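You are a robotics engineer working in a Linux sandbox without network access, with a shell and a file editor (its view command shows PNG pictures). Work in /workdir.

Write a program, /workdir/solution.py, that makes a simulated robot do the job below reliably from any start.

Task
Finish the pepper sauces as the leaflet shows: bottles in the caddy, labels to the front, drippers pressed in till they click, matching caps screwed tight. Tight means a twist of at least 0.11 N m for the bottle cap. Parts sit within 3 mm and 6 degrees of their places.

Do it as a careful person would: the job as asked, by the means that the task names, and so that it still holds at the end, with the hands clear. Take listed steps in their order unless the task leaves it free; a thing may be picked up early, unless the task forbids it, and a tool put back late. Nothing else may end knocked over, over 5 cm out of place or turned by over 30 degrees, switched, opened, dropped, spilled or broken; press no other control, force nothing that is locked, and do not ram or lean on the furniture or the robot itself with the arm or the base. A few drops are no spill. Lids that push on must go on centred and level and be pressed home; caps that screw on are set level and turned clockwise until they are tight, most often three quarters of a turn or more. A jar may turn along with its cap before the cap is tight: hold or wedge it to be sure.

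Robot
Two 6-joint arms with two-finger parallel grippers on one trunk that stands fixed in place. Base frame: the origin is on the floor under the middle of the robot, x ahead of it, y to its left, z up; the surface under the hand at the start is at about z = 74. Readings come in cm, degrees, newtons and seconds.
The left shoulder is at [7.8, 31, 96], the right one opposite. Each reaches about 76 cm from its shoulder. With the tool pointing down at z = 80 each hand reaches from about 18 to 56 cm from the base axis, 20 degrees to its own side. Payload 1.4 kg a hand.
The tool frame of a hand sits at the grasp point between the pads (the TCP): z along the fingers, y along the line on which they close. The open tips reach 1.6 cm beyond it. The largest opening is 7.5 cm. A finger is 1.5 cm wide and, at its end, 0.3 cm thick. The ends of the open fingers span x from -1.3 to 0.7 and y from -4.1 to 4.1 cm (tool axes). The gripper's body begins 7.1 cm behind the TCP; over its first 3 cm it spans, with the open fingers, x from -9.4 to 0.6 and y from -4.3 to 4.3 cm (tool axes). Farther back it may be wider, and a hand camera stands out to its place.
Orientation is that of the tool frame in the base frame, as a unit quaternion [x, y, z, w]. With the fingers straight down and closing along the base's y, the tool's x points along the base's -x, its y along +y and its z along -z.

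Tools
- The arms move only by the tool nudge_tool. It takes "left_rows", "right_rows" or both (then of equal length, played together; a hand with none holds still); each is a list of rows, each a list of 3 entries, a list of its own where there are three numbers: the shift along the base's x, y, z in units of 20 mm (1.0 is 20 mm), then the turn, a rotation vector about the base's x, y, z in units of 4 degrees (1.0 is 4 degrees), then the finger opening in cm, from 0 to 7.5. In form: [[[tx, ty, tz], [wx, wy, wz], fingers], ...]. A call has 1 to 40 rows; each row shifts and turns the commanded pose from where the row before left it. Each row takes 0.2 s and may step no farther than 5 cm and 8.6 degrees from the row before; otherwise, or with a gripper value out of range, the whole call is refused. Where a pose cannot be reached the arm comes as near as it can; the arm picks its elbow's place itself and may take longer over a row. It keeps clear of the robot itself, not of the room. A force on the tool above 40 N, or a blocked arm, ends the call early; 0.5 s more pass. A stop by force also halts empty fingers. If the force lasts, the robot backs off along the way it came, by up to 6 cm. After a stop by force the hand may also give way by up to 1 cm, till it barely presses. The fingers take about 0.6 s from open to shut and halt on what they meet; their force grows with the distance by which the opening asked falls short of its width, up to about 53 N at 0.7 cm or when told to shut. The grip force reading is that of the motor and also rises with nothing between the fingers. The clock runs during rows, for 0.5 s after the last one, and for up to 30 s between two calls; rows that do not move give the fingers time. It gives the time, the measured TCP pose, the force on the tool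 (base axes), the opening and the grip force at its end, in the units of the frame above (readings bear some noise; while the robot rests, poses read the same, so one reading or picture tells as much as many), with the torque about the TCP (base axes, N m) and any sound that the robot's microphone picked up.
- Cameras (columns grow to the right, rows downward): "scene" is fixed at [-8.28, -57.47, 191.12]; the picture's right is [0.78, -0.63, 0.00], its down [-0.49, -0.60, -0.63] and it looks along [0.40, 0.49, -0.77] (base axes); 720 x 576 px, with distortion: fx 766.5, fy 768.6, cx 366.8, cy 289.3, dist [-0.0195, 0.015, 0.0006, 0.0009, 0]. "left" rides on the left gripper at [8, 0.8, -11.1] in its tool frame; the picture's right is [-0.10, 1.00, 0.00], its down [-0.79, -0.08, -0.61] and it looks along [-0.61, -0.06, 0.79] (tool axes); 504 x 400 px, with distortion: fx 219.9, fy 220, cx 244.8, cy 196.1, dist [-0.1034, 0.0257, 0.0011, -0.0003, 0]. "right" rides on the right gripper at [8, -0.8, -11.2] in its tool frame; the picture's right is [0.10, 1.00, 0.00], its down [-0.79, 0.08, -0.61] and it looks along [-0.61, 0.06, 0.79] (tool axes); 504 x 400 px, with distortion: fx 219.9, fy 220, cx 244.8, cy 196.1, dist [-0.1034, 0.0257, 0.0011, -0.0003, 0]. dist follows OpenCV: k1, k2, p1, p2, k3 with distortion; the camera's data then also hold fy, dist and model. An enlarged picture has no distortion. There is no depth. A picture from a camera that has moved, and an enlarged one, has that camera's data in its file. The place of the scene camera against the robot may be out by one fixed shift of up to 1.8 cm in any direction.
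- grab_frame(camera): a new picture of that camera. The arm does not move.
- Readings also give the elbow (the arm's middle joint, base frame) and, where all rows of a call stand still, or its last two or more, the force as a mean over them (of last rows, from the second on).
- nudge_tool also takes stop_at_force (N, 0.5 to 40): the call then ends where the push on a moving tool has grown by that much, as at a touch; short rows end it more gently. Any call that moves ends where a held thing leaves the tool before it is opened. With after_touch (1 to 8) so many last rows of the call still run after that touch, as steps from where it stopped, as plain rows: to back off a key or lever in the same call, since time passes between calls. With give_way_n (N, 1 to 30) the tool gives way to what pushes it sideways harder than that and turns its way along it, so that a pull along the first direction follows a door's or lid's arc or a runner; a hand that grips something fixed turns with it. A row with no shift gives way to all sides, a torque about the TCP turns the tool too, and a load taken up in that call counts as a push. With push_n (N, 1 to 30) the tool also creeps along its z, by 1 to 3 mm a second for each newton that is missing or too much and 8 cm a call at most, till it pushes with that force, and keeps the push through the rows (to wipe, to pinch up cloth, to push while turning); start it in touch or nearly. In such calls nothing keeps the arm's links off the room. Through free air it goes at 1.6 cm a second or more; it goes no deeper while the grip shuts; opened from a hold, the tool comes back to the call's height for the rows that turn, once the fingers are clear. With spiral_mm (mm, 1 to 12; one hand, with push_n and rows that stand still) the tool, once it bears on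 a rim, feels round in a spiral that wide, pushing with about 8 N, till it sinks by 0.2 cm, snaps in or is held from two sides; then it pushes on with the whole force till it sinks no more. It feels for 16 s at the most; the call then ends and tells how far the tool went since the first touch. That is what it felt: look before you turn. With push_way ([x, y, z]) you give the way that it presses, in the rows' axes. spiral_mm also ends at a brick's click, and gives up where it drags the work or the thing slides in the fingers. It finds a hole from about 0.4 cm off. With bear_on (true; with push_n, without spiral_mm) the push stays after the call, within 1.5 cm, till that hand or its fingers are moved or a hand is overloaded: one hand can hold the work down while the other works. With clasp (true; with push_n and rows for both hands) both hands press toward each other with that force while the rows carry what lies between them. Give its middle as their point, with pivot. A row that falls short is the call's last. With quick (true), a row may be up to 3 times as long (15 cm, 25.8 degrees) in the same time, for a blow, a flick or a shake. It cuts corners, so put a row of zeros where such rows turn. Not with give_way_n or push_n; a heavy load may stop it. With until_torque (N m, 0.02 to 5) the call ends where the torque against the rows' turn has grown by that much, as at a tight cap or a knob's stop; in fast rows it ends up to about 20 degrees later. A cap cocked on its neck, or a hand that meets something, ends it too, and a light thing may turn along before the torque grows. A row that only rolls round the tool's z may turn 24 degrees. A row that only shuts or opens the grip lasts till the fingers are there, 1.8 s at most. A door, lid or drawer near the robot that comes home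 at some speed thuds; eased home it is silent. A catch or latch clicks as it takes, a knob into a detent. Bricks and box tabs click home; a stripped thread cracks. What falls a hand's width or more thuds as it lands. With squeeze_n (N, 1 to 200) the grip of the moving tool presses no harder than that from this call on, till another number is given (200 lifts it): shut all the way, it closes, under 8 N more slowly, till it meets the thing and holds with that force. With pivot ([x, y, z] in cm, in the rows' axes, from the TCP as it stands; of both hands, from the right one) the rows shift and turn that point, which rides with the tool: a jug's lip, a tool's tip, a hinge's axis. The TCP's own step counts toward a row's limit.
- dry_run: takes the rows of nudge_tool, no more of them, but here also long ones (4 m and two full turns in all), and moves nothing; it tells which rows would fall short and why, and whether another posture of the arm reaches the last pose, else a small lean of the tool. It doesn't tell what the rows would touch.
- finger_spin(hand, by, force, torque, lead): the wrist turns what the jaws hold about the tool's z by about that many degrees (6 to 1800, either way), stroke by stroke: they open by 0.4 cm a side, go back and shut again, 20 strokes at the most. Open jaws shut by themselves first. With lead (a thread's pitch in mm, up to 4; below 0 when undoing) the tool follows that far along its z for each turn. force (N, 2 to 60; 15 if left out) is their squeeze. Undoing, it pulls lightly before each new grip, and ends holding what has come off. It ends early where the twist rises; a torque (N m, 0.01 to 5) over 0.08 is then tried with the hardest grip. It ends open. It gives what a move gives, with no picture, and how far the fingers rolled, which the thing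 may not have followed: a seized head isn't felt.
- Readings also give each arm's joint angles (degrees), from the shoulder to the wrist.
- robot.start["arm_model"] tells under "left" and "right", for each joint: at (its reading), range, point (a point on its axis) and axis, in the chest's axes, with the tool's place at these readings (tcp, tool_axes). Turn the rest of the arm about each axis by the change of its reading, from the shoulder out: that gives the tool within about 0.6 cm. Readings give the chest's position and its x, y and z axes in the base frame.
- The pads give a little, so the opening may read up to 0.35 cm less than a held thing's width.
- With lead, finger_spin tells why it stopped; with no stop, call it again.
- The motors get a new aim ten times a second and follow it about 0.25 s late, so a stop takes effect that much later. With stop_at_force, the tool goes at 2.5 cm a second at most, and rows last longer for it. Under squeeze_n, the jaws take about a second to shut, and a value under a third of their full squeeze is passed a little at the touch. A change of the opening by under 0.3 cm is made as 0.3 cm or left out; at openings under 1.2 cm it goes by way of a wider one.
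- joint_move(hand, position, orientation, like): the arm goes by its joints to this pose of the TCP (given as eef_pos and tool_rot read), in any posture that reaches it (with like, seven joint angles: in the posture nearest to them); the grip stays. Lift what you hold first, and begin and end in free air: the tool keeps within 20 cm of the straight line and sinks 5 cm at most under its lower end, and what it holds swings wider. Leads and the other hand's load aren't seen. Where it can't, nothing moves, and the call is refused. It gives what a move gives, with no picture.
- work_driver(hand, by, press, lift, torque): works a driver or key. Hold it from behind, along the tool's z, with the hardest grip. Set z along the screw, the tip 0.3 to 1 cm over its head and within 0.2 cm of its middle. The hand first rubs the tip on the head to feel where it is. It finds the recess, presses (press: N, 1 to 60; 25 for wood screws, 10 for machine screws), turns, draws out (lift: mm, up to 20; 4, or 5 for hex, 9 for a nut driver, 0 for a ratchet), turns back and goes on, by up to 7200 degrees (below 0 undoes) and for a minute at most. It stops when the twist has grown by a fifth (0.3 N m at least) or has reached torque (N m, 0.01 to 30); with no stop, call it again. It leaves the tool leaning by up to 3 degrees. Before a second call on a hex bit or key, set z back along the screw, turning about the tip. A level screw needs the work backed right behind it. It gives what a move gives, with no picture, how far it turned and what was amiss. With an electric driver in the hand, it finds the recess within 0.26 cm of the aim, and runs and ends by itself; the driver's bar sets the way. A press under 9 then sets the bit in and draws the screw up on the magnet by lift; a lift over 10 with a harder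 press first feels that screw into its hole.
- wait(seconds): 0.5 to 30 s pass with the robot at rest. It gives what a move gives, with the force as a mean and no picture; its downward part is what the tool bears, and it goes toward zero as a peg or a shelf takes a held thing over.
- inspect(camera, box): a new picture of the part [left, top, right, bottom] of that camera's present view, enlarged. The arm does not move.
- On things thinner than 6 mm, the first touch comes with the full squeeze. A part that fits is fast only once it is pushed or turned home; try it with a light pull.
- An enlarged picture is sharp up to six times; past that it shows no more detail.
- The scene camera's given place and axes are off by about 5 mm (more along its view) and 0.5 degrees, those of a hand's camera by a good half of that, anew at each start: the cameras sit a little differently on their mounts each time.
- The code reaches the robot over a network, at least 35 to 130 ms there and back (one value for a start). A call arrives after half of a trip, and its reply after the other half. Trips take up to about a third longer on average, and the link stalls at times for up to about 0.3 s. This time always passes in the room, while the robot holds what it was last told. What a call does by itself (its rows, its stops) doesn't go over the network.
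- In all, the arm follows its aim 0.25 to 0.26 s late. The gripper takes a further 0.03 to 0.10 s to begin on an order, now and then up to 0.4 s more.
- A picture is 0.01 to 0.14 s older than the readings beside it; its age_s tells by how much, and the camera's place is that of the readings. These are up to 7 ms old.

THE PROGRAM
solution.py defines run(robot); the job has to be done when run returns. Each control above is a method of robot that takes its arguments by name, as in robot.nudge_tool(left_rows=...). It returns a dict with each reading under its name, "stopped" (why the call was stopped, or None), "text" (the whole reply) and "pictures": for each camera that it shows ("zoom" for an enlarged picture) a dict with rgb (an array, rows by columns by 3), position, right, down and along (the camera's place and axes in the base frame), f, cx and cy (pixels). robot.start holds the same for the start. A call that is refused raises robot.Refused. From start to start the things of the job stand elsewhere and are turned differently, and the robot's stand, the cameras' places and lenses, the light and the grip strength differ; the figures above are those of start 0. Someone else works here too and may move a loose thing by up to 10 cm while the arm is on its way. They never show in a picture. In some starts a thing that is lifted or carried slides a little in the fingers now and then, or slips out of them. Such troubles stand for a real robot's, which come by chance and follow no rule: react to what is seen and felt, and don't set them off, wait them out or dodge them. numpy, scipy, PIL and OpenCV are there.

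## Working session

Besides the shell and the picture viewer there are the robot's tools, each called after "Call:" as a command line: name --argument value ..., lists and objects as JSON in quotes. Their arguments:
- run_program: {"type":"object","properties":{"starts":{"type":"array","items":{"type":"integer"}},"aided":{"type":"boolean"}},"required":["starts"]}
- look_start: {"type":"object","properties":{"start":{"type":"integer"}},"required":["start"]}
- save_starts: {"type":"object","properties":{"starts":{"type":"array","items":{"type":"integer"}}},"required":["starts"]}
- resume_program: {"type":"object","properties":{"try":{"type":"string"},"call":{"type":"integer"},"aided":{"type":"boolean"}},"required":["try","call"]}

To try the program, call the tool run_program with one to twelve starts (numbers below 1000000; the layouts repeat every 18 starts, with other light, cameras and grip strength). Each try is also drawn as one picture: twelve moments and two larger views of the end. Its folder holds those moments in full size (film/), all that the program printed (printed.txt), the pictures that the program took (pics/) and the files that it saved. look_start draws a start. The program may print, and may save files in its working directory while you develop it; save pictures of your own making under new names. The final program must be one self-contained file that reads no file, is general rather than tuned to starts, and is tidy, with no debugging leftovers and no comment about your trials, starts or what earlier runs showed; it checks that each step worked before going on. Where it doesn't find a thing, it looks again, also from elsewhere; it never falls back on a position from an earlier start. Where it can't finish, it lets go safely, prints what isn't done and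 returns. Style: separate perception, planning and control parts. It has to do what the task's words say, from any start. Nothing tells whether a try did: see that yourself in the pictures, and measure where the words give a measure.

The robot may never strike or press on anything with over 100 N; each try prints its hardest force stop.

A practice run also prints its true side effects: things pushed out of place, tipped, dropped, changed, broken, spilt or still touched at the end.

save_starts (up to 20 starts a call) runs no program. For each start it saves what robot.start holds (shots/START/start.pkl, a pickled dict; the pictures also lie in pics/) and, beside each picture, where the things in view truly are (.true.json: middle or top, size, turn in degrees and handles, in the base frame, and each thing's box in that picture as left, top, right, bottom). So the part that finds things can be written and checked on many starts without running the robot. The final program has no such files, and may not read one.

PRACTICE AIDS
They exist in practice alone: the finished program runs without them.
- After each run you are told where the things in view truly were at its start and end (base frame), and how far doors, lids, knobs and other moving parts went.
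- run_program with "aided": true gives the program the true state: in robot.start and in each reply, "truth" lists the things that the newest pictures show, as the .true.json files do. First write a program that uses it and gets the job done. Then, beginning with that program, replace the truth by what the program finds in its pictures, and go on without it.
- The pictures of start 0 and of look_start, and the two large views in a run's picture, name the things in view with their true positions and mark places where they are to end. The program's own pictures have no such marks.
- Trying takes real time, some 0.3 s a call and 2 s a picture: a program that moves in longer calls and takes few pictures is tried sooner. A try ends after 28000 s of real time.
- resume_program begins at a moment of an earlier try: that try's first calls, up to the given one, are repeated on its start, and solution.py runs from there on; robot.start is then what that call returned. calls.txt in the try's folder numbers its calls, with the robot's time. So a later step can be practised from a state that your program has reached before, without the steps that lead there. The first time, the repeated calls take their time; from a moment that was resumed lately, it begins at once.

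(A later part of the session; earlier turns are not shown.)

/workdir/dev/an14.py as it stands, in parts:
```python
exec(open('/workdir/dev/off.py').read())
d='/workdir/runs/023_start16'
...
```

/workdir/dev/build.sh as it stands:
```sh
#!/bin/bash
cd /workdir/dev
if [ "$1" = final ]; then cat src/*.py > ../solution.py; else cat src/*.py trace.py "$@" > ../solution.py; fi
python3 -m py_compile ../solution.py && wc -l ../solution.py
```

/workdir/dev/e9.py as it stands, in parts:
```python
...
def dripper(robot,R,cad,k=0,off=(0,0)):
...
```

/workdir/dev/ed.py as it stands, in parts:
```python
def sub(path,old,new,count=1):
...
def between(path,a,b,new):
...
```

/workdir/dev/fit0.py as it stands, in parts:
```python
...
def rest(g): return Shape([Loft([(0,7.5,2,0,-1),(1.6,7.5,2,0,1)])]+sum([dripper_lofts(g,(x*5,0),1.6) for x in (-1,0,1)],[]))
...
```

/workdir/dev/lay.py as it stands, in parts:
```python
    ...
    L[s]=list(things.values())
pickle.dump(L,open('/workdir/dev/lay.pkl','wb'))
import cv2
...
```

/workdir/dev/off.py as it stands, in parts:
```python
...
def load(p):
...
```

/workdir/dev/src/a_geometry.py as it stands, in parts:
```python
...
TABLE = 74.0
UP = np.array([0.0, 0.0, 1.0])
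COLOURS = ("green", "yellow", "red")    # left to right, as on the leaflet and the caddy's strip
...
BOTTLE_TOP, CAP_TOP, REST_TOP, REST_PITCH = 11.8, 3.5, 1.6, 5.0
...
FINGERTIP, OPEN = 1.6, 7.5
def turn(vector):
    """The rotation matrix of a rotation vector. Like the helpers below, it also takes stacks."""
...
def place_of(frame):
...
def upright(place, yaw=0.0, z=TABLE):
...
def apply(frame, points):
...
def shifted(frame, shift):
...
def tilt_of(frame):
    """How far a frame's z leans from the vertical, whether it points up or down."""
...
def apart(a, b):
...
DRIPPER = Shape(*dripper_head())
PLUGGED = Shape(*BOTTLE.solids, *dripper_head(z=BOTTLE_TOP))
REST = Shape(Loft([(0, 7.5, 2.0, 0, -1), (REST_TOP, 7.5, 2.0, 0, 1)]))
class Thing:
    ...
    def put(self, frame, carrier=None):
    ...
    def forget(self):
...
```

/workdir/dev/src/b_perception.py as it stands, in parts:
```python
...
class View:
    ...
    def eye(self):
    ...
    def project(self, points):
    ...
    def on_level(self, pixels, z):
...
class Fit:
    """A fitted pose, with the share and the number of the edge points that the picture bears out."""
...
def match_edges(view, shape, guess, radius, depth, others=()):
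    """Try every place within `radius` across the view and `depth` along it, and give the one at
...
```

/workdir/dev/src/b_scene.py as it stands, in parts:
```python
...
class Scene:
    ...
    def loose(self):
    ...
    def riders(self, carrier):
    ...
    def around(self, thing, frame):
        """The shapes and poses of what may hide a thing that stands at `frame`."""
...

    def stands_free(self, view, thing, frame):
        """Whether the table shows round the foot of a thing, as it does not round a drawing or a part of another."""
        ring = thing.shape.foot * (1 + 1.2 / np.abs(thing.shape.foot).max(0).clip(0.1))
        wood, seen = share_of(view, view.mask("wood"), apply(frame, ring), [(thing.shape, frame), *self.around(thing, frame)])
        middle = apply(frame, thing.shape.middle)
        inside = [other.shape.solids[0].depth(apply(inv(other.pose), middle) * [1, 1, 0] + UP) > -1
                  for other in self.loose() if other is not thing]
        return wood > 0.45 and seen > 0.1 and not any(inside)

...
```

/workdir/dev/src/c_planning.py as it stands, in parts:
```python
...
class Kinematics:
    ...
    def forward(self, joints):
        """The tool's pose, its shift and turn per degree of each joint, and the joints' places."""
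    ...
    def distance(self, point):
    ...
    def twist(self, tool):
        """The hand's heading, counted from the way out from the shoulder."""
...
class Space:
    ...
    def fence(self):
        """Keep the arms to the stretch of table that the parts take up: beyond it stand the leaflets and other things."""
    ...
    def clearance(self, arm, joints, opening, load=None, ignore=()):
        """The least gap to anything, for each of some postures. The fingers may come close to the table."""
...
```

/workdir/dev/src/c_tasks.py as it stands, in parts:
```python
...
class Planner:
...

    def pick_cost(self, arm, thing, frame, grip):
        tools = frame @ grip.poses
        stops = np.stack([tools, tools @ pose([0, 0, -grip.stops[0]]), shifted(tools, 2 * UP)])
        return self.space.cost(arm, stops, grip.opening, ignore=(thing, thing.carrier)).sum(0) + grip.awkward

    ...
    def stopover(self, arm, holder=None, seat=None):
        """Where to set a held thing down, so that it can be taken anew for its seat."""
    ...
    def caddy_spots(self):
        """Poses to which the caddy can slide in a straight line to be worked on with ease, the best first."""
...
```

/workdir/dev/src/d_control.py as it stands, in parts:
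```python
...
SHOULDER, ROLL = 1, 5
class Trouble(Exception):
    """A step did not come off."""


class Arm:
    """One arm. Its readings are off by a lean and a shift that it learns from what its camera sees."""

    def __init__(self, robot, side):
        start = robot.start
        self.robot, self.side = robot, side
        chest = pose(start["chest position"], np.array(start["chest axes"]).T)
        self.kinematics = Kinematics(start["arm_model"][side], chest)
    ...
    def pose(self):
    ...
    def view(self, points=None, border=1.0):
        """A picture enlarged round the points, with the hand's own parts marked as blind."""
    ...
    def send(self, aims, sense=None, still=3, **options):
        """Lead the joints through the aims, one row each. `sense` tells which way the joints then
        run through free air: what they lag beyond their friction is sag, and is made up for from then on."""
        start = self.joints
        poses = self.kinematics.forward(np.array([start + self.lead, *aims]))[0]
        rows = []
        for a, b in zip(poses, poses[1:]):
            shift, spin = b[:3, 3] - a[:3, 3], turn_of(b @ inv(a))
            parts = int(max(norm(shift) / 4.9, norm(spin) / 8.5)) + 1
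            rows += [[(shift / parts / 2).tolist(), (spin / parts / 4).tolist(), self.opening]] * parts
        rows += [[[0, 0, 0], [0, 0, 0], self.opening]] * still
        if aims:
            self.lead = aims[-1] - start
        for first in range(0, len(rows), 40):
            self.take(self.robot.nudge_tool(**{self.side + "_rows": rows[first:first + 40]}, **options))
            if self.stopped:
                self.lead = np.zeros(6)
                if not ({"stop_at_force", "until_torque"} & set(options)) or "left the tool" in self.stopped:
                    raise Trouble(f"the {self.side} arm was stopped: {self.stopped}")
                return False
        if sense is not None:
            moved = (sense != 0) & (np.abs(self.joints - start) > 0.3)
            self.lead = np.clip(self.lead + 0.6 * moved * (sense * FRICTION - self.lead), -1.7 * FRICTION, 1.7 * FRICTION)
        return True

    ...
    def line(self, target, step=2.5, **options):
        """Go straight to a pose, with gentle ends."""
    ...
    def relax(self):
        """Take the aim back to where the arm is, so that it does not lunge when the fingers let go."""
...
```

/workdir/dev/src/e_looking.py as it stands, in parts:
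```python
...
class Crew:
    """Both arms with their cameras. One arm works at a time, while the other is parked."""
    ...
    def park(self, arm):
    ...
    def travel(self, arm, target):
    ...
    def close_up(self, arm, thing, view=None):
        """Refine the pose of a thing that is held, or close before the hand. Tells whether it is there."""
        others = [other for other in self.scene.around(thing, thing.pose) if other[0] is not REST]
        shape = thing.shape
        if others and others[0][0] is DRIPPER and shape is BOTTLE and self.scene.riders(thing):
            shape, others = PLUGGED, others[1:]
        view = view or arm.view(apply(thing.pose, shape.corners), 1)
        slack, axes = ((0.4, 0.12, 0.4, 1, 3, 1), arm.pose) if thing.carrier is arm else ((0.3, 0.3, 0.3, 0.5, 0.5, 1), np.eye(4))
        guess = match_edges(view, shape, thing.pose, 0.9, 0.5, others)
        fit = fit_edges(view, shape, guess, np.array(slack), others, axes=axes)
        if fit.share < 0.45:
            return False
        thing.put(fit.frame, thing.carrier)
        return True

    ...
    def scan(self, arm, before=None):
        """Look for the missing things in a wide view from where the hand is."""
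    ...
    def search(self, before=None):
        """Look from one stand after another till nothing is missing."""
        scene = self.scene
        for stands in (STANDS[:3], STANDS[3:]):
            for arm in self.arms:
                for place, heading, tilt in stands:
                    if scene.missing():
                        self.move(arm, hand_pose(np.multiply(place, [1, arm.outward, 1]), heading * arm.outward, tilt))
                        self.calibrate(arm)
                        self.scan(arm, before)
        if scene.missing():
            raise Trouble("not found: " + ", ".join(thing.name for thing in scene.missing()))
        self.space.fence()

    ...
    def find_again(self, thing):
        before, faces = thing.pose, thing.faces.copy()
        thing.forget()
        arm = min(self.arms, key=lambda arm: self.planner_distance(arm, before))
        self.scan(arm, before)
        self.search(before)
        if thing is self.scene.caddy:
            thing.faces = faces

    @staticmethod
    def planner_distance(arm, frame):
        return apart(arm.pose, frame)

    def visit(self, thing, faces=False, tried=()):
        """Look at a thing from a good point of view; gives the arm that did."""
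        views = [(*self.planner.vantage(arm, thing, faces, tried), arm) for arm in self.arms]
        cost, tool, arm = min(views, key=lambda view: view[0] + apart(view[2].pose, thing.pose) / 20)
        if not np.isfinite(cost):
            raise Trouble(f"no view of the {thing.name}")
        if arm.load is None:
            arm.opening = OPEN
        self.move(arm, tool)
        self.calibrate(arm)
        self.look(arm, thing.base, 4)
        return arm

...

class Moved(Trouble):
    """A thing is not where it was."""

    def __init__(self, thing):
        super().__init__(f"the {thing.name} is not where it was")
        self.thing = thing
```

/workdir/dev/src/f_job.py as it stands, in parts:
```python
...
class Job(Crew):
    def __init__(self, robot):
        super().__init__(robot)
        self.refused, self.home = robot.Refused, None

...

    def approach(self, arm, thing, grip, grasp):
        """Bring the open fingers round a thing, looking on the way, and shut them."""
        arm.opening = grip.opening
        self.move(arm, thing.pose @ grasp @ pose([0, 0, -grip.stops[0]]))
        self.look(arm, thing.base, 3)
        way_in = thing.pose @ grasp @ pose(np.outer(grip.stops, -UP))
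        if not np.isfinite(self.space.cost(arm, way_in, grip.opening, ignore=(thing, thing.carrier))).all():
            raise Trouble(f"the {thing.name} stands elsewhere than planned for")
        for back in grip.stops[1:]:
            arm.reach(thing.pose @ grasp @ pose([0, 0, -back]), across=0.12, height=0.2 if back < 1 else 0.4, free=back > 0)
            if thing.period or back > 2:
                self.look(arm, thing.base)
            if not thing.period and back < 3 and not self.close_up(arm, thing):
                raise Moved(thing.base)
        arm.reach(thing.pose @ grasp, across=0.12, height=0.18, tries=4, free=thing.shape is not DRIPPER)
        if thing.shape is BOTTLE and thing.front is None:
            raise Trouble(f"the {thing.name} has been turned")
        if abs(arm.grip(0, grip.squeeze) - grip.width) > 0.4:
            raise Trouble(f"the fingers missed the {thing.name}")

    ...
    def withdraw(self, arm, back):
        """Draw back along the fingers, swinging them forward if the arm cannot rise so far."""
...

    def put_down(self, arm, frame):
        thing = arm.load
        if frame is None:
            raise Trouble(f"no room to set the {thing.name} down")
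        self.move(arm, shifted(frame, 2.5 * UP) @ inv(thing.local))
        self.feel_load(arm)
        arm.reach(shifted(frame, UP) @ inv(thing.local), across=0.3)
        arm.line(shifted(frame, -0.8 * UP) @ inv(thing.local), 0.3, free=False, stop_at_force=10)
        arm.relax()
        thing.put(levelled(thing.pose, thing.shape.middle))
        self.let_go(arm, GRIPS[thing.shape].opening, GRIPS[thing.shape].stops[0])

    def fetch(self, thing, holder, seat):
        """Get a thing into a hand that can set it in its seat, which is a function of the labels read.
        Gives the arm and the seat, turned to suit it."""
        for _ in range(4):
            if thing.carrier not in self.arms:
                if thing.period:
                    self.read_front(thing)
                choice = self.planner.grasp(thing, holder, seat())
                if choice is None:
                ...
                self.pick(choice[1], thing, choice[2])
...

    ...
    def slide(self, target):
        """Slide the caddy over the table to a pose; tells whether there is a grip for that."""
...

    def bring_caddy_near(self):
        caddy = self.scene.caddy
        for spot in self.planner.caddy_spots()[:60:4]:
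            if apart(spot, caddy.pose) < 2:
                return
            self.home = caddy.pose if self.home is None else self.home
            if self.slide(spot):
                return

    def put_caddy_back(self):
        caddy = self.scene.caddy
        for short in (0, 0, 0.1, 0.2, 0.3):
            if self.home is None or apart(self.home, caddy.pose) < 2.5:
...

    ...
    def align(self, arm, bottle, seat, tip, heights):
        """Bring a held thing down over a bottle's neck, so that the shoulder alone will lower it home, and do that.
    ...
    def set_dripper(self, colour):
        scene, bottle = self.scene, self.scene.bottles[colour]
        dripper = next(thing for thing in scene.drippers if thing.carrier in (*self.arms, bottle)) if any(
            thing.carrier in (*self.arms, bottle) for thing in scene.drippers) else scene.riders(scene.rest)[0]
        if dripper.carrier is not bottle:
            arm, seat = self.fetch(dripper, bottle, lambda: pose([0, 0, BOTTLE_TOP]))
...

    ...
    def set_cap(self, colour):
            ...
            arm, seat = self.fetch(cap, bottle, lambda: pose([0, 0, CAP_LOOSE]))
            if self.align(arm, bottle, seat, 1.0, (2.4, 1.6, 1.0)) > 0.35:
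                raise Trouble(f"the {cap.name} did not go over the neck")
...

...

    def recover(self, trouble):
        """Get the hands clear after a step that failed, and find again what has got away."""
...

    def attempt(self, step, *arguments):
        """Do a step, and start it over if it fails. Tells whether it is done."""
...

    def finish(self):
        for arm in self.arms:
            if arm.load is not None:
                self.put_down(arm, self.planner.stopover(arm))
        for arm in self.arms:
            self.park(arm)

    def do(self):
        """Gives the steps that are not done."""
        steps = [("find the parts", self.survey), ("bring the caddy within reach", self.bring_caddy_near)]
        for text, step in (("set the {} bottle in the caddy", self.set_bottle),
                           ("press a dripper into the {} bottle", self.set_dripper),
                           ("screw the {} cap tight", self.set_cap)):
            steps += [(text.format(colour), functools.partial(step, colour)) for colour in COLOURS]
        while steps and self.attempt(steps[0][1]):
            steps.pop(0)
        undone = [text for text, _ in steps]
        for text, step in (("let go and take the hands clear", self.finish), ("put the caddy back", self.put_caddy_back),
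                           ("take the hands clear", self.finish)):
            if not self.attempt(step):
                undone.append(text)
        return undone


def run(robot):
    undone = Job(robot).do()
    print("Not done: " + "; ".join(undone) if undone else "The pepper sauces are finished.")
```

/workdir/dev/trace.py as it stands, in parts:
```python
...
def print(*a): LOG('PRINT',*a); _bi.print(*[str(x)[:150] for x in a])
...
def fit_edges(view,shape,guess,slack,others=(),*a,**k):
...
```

View /tmp/m.png

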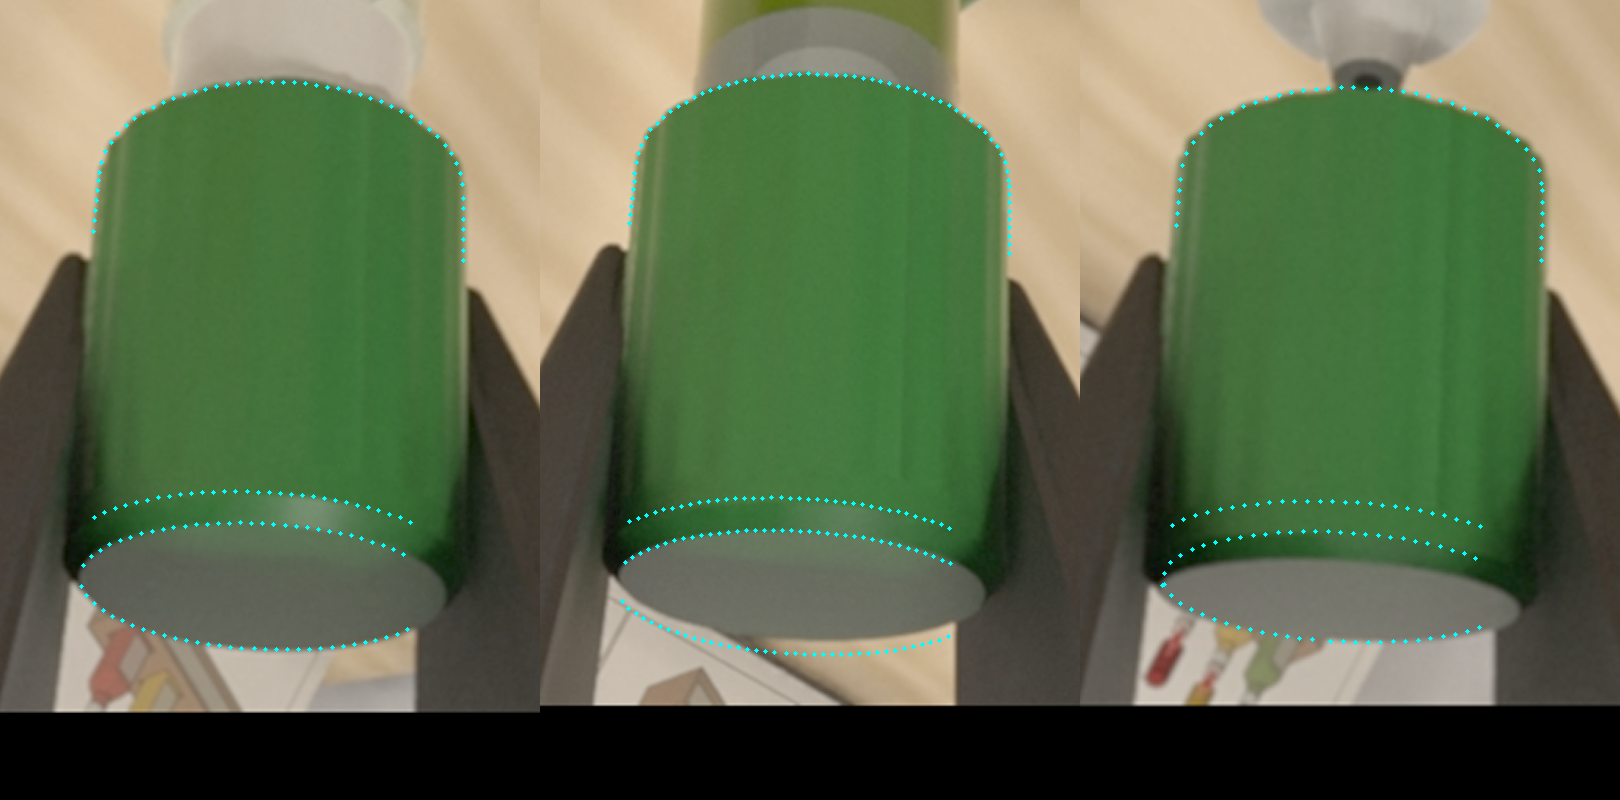

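```bash
cd /workdir/runs/025_start16; ls | grep -v "^[kv]0"; cat printed.txt | head -20; tail -3 calls.txt | cut -c1-200; cd /workdir/dev; ls; python3 -c "
import pickle
L=pickle.load(open('lay.pkl','rb'));print(type(L));print(L[1])" | cut -c1-1500; ls ../shots | head -50 | tr '\n' ' '
```

```text
calls.txt
film
film.png
log.txt
pics
printed.txt
solution.py
Starting over: the green cap did not go over the neck
Starting over: the green cap did not go over the neck
Starting over: the green cap did not go over the neck
Starting over: the green cap did not go over the neck
Starting over: the green cap did not go over the neck
Starting over: the green cap did not go over the neck
Not done: screw the green cap tight; screw the yellow cap tight; screw the red cap tight
wall 859 cpu 57 fits 190
461 703.8 s nudge_tool
462 712.8 s nudge_tool
463 713.8 s nudge_tool
all.py
an10.py
an11.py
an12.py
an13.py
an14.py
an2.py
an3.py
an4.py
an5.py
an6.py
an7.py
an8.py
an9.py
build.sh
cad.pkl
cal.py
capon.py
col.py
dbg.py
e1.py
e10.py
e11.py
e12.py
e13.py
e14.py
e15.py
e16.py
e17.py
e2.py
e3.py
e4.py
e5.py
e6.py
e7.py
e8.py
e9.py
ed.py
fing.py
fit0.py
g1.py
g2.py
geo.py
kin.py
lay.pkl
lay.py
lg.sh
mini.py
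mos.py
off.py
plat.py
reach.py
res.py
src
src_old1
src_old2
t1.py
trace.py
xlib.py
<class 'dict'>
[{'name': 'sauce caddy', 'centre': [54.8, -4.7, 76.0], 'size': [23.6, 8.0, 4.0], 'yaw': -77.0, 'tilt': 0, 'foot_top_z': [74.0, 78.0], 'box': [18, 200, 107, 255]}, {'name': 'pepper sauce bottle', 'centre': [58.6, 14.8, 79.9], 'size': [4.0, 4.0, 11.8], 'yaw': -61.0, 'tilt': 0, 'foot_top_z': [74.0, 85.8]}, {'name': 'pepper sauce bottle', 'centre': [48.7, 25.9, 79.9], 'size': [4.0, 4.0, 11.8], 'yaw': 36.0, 'tilt': 0, 'foot_top_z': [74.0, 85.8], 'box': [191, 191, 196, 208]}, {'name': 'pepper sauce bottle', 'centre': [50.2, 11.6, 79.9], 'size': [4.0, 4.0, 11.8], 'yaw': 0.0, 'tilt': 0, 'foot_top_z': [74.0, 85.8], 'box': [94, 197, 136, 248]}, {'name': 'dripper', 'centre': [36.8, -25.4, 76.0], 'size': [2.0, 2.0, 2.5], 'yaw': -98.0, 'tilt': 0, 'foot_top_z': [74.8, 77.3]}, {'name': 'bottle cap', 'centre': [63.5, -27.9, 75.7], 'size': [3.0, 3.0, 3.5], 'yaw': -71.0, 'tilt': 0, 'foot_top_z': [74.0, 77.5], 'box': [7, 244, 28, 262]}, {'name': 'dripper', 'centre': [36.1, -30.4, 76.0], 'size': [2.0, 2.0, 2.5], 'yaw': -98.0, 'tilt': 0, 'foot_top_z': [74.8, 77.3]}, {'name': 'bottle cap', 'centre': [67.4, -19.6, 75.7], 'size': [3.0, 3.0, 3.5], 'yaw': -108.0, 'tilt': 0, 'foot_top_z': [74.0, 77.5], 'box': [42, 252, 61, 269]}, {'name': 'dripper', 'centre': [35.4, -35.3, 76.0], 'size': [2.0, 2.0, 2.5], 'yaw': -98.0, 'tilt': 0, 'foot_top_z': [74.8, 77.3]}, {'name': 'bottle cap', 'centre': [55.0, -30.6, 75.7], 'size': [3.0, 3.0, 3.5], 'yaw': 28.0, 'tilt': 0, 'foot_top_z': [74.0, 77.5], 'box': [-18, 225
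0 1 10 11 12 13 14 15 16 17 2 3 4 5 6 7 8 9 
```

```bash
cd /workdir/dev; cat ed.py; rm -rf src_old3; cp -r src src_old3; cat > /tmp/e.py <<'E'
exec(open('/workdir/dev/ed.py').read())
# ---- perception: held and standing close fits
sub('b_scene','''    def stands_free(self''','''    def track_held(self, view, thing, hand):
        """The best fit of a held thing, which may have slid between the pads and pivoted about them."""
        others = [other for other in self.around(thing, thing.pose) if other[0] is not REST]
        best = Fit(thing.pose)
        for radius, enough in ((0.9, 0.0), (2.5, 0.6)):
            for pivot in (0, 4, -4, 9, -9, 15, -15) if best.share < enough or enough == 0 else ():
                if best.share < 0.88:
                    start = hand @ pose(rotation=turn([0, pivot, 0])) @ thing.local
                    guess = match_edges(view, thing.shape, start, radius, radius / 2, others)
                    fit = fit_edges(view, thing.shape, guess, np.array([0.4, 0.12, 0.4, 1, 3, 1]), others, axes=hand)
                    if fit.share > best.share + 0.04:
                        best = fit
        return best

    def track_standing(self, view, thing):
        """The best fit of a thing that stands close before the hand. Of a bottle with a dripper in it
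        little shows but faint glass, so that is kept to the height that its pocket gives it."""
        others = [other for other in self.around(thing, thing.pose) if other[0] is not REST]
        if not any(rider.shape is DRIPPER for rider in self.riders(thing)):
            guess = match_edges(view, thing.shape, thing.pose, 0.9, 0.5, others)
            return fit_edges(view, thing.shape, guess, np.array([0.3, 0.3, 0.3, 0.5, 0.5, 1]), others)
        others = [other for other in others if other[0] is not DRIPPER or apart(other[1], thing.pose) > 2]
        guess = match_edges(view, PLUGGED, thing.pose, 0.9, 0.25, others)
        neck, level = (apply(frame, BOTTLE_TOP * UP) for frame in (guess, thing.carrier.pose @ thing.seat))
        guess = shifted(guess, view.on_level(view.project(neck), level[2]) - neck)
        return fit_edges(view, PLUGGED, guess, np.array([0.3, 0.3, 0.03, 0.5, 0.5, 1]), others)

    def stands_free(self''')
between('e_looking','''        others = [other for other in self.scene.around(thing, thing.pose) if other[0] is not REST]''','''        if fit.share < 0.45:''','''        view = view or arm.view(apply(thing.pose, thing.shape.corners), 1)
        fit = self.scene.track_held(view, thing, arm.pose) if thing.carrier is arm else self.scene.track_standing(view, thing)
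''')
E
python3 /tmp/e.py; grep -n "fit.share < 0.45" -B6 -A4 src/e_looking.py
```

```text
def sub(path,old,new,count=1):
    p='/workdir/dev/'+(path if '/' in path or path.endswith('.py') else 'src/'+path+'.py'); s=open(p).read()
    assert old in s,('missing',path,old[:60]); open(p,'w').write(s.replace(old,new) if count==0 else s.replace(old,new,count))
def between(path,a,b,new):
    p='/workdir/dev/'+(path if path.endswith('.py') else 'src/'+path+'.py'); s=open(p).read()
    i=s.index(a); j=s.index(b,i+1) if b else len(s); open(p,'w').write(s[:i]+new+s[j:])
59-        return True
60-
61-    def close_up(self, arm, thing, view=None):
62-        """Refine the pose of a thing that is held, or close before the hand. Tells whether it is there."""
63-        view = view or arm.view(apply(thing.pose, thing.shape.corners), 1)
64-        fit = self.scene.track_held(view, thing, arm.pose) if thing.carrier is arm else self.scene.track_standing(view, thing)
65:        if fit.share < 0.45:
66-            return False
67-        thing.put(fit.frame, thing.carrier)
68-        return True
69-
```

```bash
cd /workdir/dev; cat > /tmp/e.py <<'E'
exec(open('/workdir/dev/ed.py').read())
between('b_scene','''        for radius, enough in ((0.9, 0.0)''','''        return best

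    def track_standing''','''        for radius, pivot in itertools.product((0.9, 2.5), (0, 4, -4, 9, -9, 15, -15)):
            if best.share > (0.88 if radius < 1 else 0.6):
                break
            start = hand @ pose(rotation=turn([0, pivot, 0])) @ thing.local
            guess = match_edges(view, thing.shape, start, radius, radius / 2, others)
            fit = fit_edges(view, thing.shape, guess, np.array([0.4, 0.12, 0.4, 1, 3, 1]), others, axes=hand)
            if fit.share > best.share + 0.04:
                best = fit
''')
# Moved next to Trouble
between('e_looking','''

class Moved(Trouble):''',None,'')
sub('d_control','''    """A step did not come off."""
''','''    """A step did not come off."""


class Moved(Trouble):
    """A thing is not where it was."""

    def __init__(self, thing):
        super().__init__(f"the {thing.name} is not where it was")
        self.thing = thing
''')
between('e_looking','''        arm = min(self.arms, key=lambda arm: self.planner_distance''','''        self.search(before)''','''        self.scan(min(self.arms, key=lambda arm: apart(arm.pose, before)), before)
''')
between('e_looking','''    @staticmethod
    def planner_distance''','''    def visit''','')
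sub('c_tasks','''            for arm in self.arms:
                cost = grip.awkward +''','''            for arm in (arm for arm in self.arms if arm.load is None):
                cost = grip.awkward +''')
sub('c_tasks','''    def pick_cost(self''','''    def remoteness(self, thing):
        return min(arm.kinematics.distance(place_of(thing.pose)) for arm in self.arms)

    def pick_cost(self''')
# job
sub('f_job','''        self.refused, self.home = robot.Refused, None''','''        self.refused = robot.Refused
        self.home = self.bench = None       # where the caddy stood at first, and where it is worked on''')
sub('f_job','''        for _ in range(4):
            if thing.carrier not in self.arms:''','''        self.empty_hands(keep=thing)
        self.bring_caddy_near()
        for _ in range(4):
            if thing.carrier not in self.arms:''')
sub('f_job','''    def fetch(self''','''    def empty_hands(self, keep=None):
        for arm in self.arms:
            if arm.load not in (None, keep):
                self.put_down(arm, self.planner.stopover(arm))

    def fetch(self''')
between('f_job','''    def bring_caddy_near''','''    def put_caddy_back''','''    def bring_caddy_near(self):
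        caddy = self.scene.caddy
        if self.bench is None or apart(self.bench, caddy.pose) > 3:
            for spot in self.planner.caddy_spots()[:60:4]:
                if apart(spot, caddy.pose) < 2:
                    break
                self.home = caddy.pose if self.home is None else self.home
                if self.slide(spot):
                    break
            self.bench = caddy.pose

''')
sub('f_job','''            if self.align(arm, bottle, seat, 1.0, (2.4, 1.6, 1.0)) > 0.35:''','''            if self.align(arm, bottle, seat, 1.0, (2.4, 1.7, 1.0)) > 0.5:''')
between('f_job','''        dripper = next(thing for thing in scene.drippers''','''        if dripper.carrier is not bottle:''','''        dripper = [thing for carrier in (bottle, *self.arms, scene.rest) for thing in scene.riders(carrier)
                   if thing.shape is DRIPPER][0]
''')
between('f_job','''    def recover(self''','''    def attempt(self''','''    def back_off(self, arm):
        """Get a hand, with what it still holds, clear of the things round it."""
        arm.relax()
        if arm.load is not None and not arm.holding:
            arm.load.forget()
            arm.load = None
        if arm.load is None and arm.width < arm.opening + 0.5 and arm.opening > 0:
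            pass
        elif arm.load is None:
            arm.grip(min(max(arm.width + 1.6, 4), OPEN))
        for _ in range(3):
            if self.space.clearance(arm, arm.joints[None], arm.width, arm.load)[0] > 1.2 and arm.pose[2, 3] > TABLE + 5:
                break
            if arm.load is None:
                self.withdraw(arm, 3.5)
            else:
                arm.line(shifted(arm.pose, 2.5 * UP), 1.0)

    def recover(self, trouble):
        """Get the hands clear after a step that failed, and find again what has got away."""
        for arm in self.arms:
            self.back_off(arm)
        if isinstance(trouble, Moved):
            self.find_again(trouble.thing)
        self.search()

''')
sub('f_job','''        if arm.load is None and arm.width < arm.opening + 0.5 and arm.opening > 0:
            pass
        elif arm.load is None:
''','''        if arm.load is None and arm.opening == 0:
''')
between('f_job','''    def finish(self):''','''

def run(robot)''','''    def finish(self):
        self.empty_hands()
        for arm in self.arms:
            self.park(arm)

    def assemble(self):
        """Go through the leaflet's steps, each for all three sauces. Gives what is not done."""
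        stages = {"set the {} bottle in the caddy": self.set_bottle, "press a dripper into the {} bottle": self.set_dripper,
                  "screw the {} cap tight": self.set_cap}
        undone = [text.format(colour) for text in stages for colour in COLOURS]
        if self.attempt(self.survey):
            for text, step in stages.items():
                parts = self.scene.caps if step == self.set_cap else self.scene.bottles
                colours = sorted(COLOURS, key=lambda colour: self.planner.remoteness(parts[colour]))
                for colour in colours * 2:
                    if text.format(colour) in undone and self.attempt(step, colour):
                        undone.remove(text.format(colour))
                if any(text.format(colour) in undone for colour in COLOURS):
                    break
        return undone

    def do(self):
        """Gives the steps that are not done."""
        undone = self.assemble()
        self.attempt(self.empty_hands)
        for text, step in (("put the caddy back", self.put_caddy_back), ("take the hands clear", self.finish)):
            if not self.attempt(step):
                undone.append(text)
        return undone
''')
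E
python3 /tmp/e.py; ./build.sh; cat > plan.py <<'E'
# offline: run the job's logic with a perfect arm and perfect perception
import sys,time
exec(open('/workdir/dev/off.py').read())
LAY=pickle.load(open('/workdir/dev/lay.pkl','rb'))
class Ref(Exception): pass
class Rob:
    Refused=Ref
    def __init__(s,n): s.start=pickle.load(open('/workdir/shots/%d/start.pkl'%n,'rb'))
def setj(a,j): a.joints=np.array(j); a.read=a.kinematics.forward(a.joints)[0]
def follow(a,path,free=True,**o):
    if 'stop_at_force' in o and a.load is not None and a.load.shape is DRIPPER: a.snapped=True; return False
    setj(a,path[-1]); N['moves']+=1; N['rows']+=len(path); return True
def jog(a,step,free=True,**o): setj(a,a.joints+step); return True
def roll(a,angle,step=8,**o):
    j=a.joints+angle*np.eye(6)[ROLL]*-a.kinematics.axes[ROLL,2]
    if abs(j[5])>a.kinematics.high[5]: print('ROLL LIMIT',j[5])
    setj(a,j)
    if 'until_torque' in o: N['turn']+=angle
    a.twist=0.3 if N['turn']>720 and 'until_torque' in o else 0
    if a.twist: N['turn']=0
def grip(a,opening,squeeze=None):
    a.opening=a.width=float(opening)
    if opening==0: a.width=N['want']
    return a.width
Arm.follow,Arm.jog,Arm.roll,Arm.grip=follow,jog,roll,grip
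Arm.relax=lambda a:None; Arm.view=lambda a,*x:None; Arm.calibrate=lambda a:True
def measure(c,arm,thing,*a,**k):
    for r in c.scene.things:
        if r.seated and r.base is thing: r.local=r.seat
    return True
Crew.measure=measure; Crew.close_up=lambda *a,**k:True
def wrapf(cls,name,pre=None,post=None):
    f=getattr(cls,name)
    def g(s,*a,**k):
        if pre: pre(s,*a,**k)
        r=f(s,*a,**k)
        if post: post(s,r,*a,**k)
        return r
    setattr(cls,name,g)
def pre_app(s,arm,thing,grip,grasp):
    N['want']=grip.width; T=thing.pose@grasp
    N['log'].append('%s%s t%.0f w%.0f r%.0f'%(arm.side[0].upper(),''.join(w[0] for w in thing.name.split()),tilt_of(T),arm.kinematics.twist(T),arm.kinematics.distance(place_of(T))) if thing.shape is not DRIPPER else arm.side[0].upper()+'d t%.0f'%tilt_of(T))
wrapf(Job,'approach',pre_app)
wrapf(Job,'put_down',lambda s,*a:N['log'].append('DOWN'))
wrapf(Job,'slide',None,lambda s,r,T:N['log'].append('SLIDE%s>%s'%('' if r else '-none',place_of(T)[:2].round())))
def post_st(s,r,cap): N['want']=2.9; N['log'].append(r and '%s%.0f'%(r[0].side[0],r[1]-r[2]) or 'NOSTROKE')
wrapf(Planner,'stroke',None,post_st)
def survey(c):
    sc=c.scene; L=N['lay']; g=lambda n:[t for t in L if n in t['name']]
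    P=lambda t:upright(t['centre'],t['yaw'])
    sc.caddy.put(P(g('caddy')[0])); sc.caddy.faces[0]=1
    for col,t in zip(COLOURS,g('sauce bottle')): sc.bottles[col].put(P(t)); sc.bottles[col].faces[0]=1
    for col,t in zip(COLOURS,g('cap')): sc.caps[col].put(P(t))
    d=[t for t in L if t['name']=='dripper']; sc.rest.put(upright(np.mean([t['centre'] for t in d],0),d[0]['yaw']))
    sc.near_edge=min(apply(t.pose,t.shape.foot)[:,0].min() for t in sc.loose())-3
    c.space.fence()
    for a in c.arms: c.travel(a,a.parking)
Crew.survey=survey
def lay(n):
    import copy
    L=copy.deepcopy(LAY[n%18])
    if n>=18:
        r=np.random.default_rng(n); b=[t for t in L if 'sauce bottle' in t['name']]
        cs=[t['centre'] for t in b]
        for t,k in zip(b,r.permutation(3)): t['yaw']=r.uniform(-180,180); t['centre']=cs[k]
    return L
for n in map(int,sys.argv[1:]):
    N=dict(moves=0,rows=0,turn=0,log=[],lay=lay(n)); t0=time.time(); msgs=[]
    _p=print; print=lambda *a:msgs.append(str(a[-1]))
    und=Job(Rob(n%18)).do(); print=_p
    print(n,'OK' if not und else 'FAIL %d'%len(und),'%.0fs'%(time.time()-t0),' | '.join(N['log']),sorted(set(msgs)),flush=True)
E
(OMP_NUM_THREADS=1 python3 plan.py 0 1 2 3 4 5 6 7 8 > /tmp/p0.txt 2>&1 & OMP_NUM_THREADS=1 python3 plan.py 9 10 11 12 13 14 15 16 17 > /tmp/p1.txt 2>&1; wait); cat /tmp/p0.txt /tmp/p1.txt | cut -c1-420
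```

```text
1911 ../solution.py
0 FAIL 5 56s Lc t20 w-22 r52 | SLIDE>[47.  8.] | Lrb t7 w50 r33 | Lyb t25 w-5 r50 | DOWN | Lyb t15 w99 r34 | Lgb t25 w9 r56 | Rd t12 | Rd t0 | DOWN | DOWN | DOWN | DOWN | DOWN | DOWN | DOWN | DOWN | DOWN | DOWN | DOWN | DOWN | DOWN | DOWN | DOWN | DOWN | DOWN | DOWN | DOWN | DOWN | DOWN | DOWN | DOWN | DOWN | DOWN | Lyb t45 w-25 r45 | SLIDE>[53.  6.] ['no room to set the dripper down']
1 OK 8s Rc t20 w-18 r56 | SLIDE>[39. -6.] | Lyb t15 w41 r43 | Lrb t25 w23 r48 | Lgb t25 w-45 r55 | Rd t0 | Rd t0 | Rd t0 | Rrc t10 w29 r49 | r170 | Rgc t30 w-43 r58 | l170 | Ryc t40 w-28 r62 | r170 | Lgb t52 w-34 r41 | SLIDE>[55. -5.] []
2 OK 11s Lc t20 w39 r44 | SLIDE>[41.  3.] | Lrb t15 w-35 r29 | DOWN | Lrb t15 w89 r34 | Lyb t15 w-17 r31 | Lgb t15 w-6 r49 | Ld t18 | Rd t12 | Rd t0 | Rgc t20 w-84 r33 | l170 | Rrc t30 w-10 r51 | r170 | Ryc t30 w-11 r54 | l170 | Rrb t52 w63 r43 | SLIDE>[44.  3.] []
3 OK 9s Lc t20 w43 r38 | SLIDE>[38.  3.] | Lrb t15 w-64 r28 | Lyb t7 w-72 r37 | Lgb t7 w-102 r43 | Rd t12 | Rd t0 | Rd t0 | Rrc t10 w-102 r43 | r170 | Rgc t30 w-2 r46 | l170 | Ryc t30 w15 r49 | l170 | Rrb t52 w68 r41 | SLIDE>[40.  8.] []
4 OK 10s SLIDE-none>[26.  1.] | SLIDE-none>[25.  2.] | SLIDE-none>[25. -1.] | Lc t10 w39 r33 | SLIDE>[28. -2.] | Lyb t7 w96 r17 | Rrb t15 w-23 r53 | Lgb t25 w-69 r37 | Rd t0 | Rd t0 | Rd t0 | Rrc t10 w-32 r31 | r170 | Rgc t10 w-95 r32 | l170 | Ryc t30 w-13 r38 | r170 | Lgb t52 w-49 r33 | SLIDE>[29.  3.] []
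5 FAIL 1 12s Rc t20 w-52 r52 | SLIDE>[ 47. -14.] | Lyb t15 w21 r46 | DOWN | Ryb t15 w46 r39 | Rrb t45 w-56 r60 | Lgb t35 w36 r52 | Rd t0 | Rd t0 | Rd t12 | Rgc t20 w-53 r38 | NOSTROKE | NOSTROKE | NOSTROKE | NOSTROKE | NOSTROKE | NOSTROKE | Rrc t0 w104 r50 | r170 | Ryc t40 w22 r57 | r170 | NOSTROKE | NOSTROKE | NOSTROKE | NOSTROKE | NOSTROKE | NOSTROKE | Lyb t52 w21 r60 | SLIDE>[54. -5.] ['the green cap is out of rea
6 OK 10s Lc t20 w58 r35 | SLIDE>[38. -2.] | Lrb t35 w-54 r24 | Lyb t7 w-64 r32 | Lgb t45 w-28 r45 | Rd t0 | Rd t0 | Rd t0 | Ryc t10 w81 r28 | r80 | Rrc t30 w-4 r33 | r40 | Rgc t30 w6 r35 | l170 | Lgb t52 w-28 r39 | SLIDE>[35.  6.] []
Traceback (most recent call last):
  File "/workdir/dev/plan.py", line 70, in <module>
    und=Job(Rob(n%18)).do(); print=_p
  File "<string>", line 1810, in do
  File "<string>", line 1802, in assemble
  File "<string>", line 1780, in attempt
  File "<string>", line 1670, in set_dripper
IndexError: list index out of range
9 OK 10s Rc t20 w-1 r46 | SLIDE>[40. -8.] | Rrb t15 w31 r43 | Lgb t15 w37 r39 | Lyb t25 w-41 r49 | Rd t0 | Rd t0 | Rd t0 | Ryc t10 w6 r41 | r170 | Rgc t10 w-86 r42 | r170 | Rrc t30 w5 r48 | r170 | Ryb t52 w1 r39 | SLIDE>[45. -7.] []
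10 OK 9s Lc t20 w5 r44 | SLIDE>[35. -2.] | Lrb t15 w-4 r34 | Lyb t15 w-7 r36 | Lgb t15 w-45 r45 | Rd t0 | Rd t0 | Rd t0 | Ryc t10 w-68 r40 | r170 | Rgc t10 w-102 r41 | l170 | Rrc t30 w-8 r51 | r170 | Lyb t45 w17 r42 | SLIDE>[39.  0.] []
Traceback (most recent call last):
  File "/workdir/dev/plan.py", line 70, in <module>
    und=Job(Rob(n%18)).do(); print=_p
  File "<string>", line 1810, in do
  File "<string>", line 1800, in assemble
  File "<string>", line 1800, in <lambda>
  File "<string>", line 936, in remoteness
  File "<string>", line 936, in <genexpr>
  File "<string>", line 55, in place_of
TypeError: 'NoneType' object is not subscriptable
```

```bash
cd /workdir/dev; python3 lay.py; python3 -c "
from PIL import Image
a=Image.open('/tmp/lay0.png');b=Image.open('/tmp/lay1.png');print(a.size,b.size)"
```

```text
0 {'sauce caddy': 1, 'pepper sauce bottle': 3, 'bottle cap': 3, 'dripper rest': 1, 'dripper': 3, 'leaflet': 0} {'lid', 'rice jar', 'measuring cup'}
1 {'sauce caddy': 1, 'pepper sauce bottle': 3, 'bottle cap': 3, 'dripper rest': 1, 'dripper': 3, 'leaflet': 0} {'rice jar', 'lid'}
2 {'sauce caddy': 1, 'pepper sauce bottle': 3, 'bottle cap': 3, 'dripper rest': 1, 'dripper': 3, 'leaflet': 1} set()
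3 {'sauce caddy': 1, 'pepper sauce bottle': 3, 'bottle cap': 3, 'dripper rest': 1, 'dripper': 3, 'leaflet': 0} {'lid', 'rice jar', 'rice cooker', 'measuring cup'}
4 {'sauce caddy': 1, 'pepper sauce bottle': 3, 'bottle cap': 3, 'dripper rest': 1, 'dripper': 3, 'leaflet': 2} {'lid', 'rice jar', 'measuring cup'}
5 {'sauce caddy': 1, 'pepper sauce bottle': 3, 'bottle cap': 3, 'dripper rest': 1, 'dripper': 3, 'leaflet': 0} {'rice jar', 'measuring cup'}
6 {'sauce caddy': 1, 'pepper sauce bottle': 3, 'bottle cap': 3, 'dripper rest': 1, 'dripper': 3, 'leaflet': 1} set()
7 {'sauce caddy': 1, 'pepper sauce bottle': 3, 'bottle cap': 3, 'dripper rest': 1, 'dripper': 3, 'leaflet': 0} {'measuring cup'}
8 {'sauce caddy': 1, 'pepper sauce bottle': 3, 'bottle cap': 3, 'dripper rest': 1, 'dripper': 3, 'leaflet': 0} {'measuring cup'}
9 {'sauce caddy': 1, 'pepper sauce bottle': 3, 'bottle cap': 3, 'dripper rest': 1, 'dripper': 3, 'leaflet': 2} {'lid', 'rice jar', 'measuring cup'}
10 {'sauce caddy': 1, 'pepper sauce bottle': 3, 'bottle cap': 3, 'dripper rest': 1, 'dripper': 3, 'leaflet': 1} {'lid', 'rice jar', 'measuring cup'}
11 {'sauce caddy': 1, 'pepper sauce bottle': 3, 'bottle cap': 2, 'dripper rest': 1, 'dripper': 3, 'leaflet': 0} {'measuring cup'}
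12 {'sauce caddy': 1, 'pepper sauce bottle': 3, 'bottle cap': 3, 'dripper rest': 1, 'dripper': 3, 'leaflet': 1} set()
13 {'sauce caddy': 1, 'pepper sauce bottle': 3, 'bottle cap': 3, 'dripper rest': 1, 'dripper': 3, 'leaflet': 1} {'lid', 'rice jar', 'measuring cup'}
14 {'sauce caddy': 1, 'pepper sauce bottle': 3, 'bottle cap': 3, 'dripper rest': 1, 'dripper': 3, 'leaflet': 0} {'rice jar', 'measuring cup'}
15 {'sauce caddy': 1, 'pepper sauce bottle': 3, 'bottle cap': 3, 'dripper rest': 1, 'dripper': 3, 'leaflet': 2} set()
16 {'sauce caddy': 1, 'pepper sauce bottle': 3, 'bottle cap': 3, 'dripper rest': 1, 'dripper': 3, 'leaflet': 1} {'rice jar', 'measuring cup'}
17 {'sauce caddy': 1, 'pepper sauce bottle': 3, 'bottle cap': 3, 'dripper rest': 1, 'dripper': 3, 'leaflet': 0} set()
(1440, 960) (1440, 960)
```

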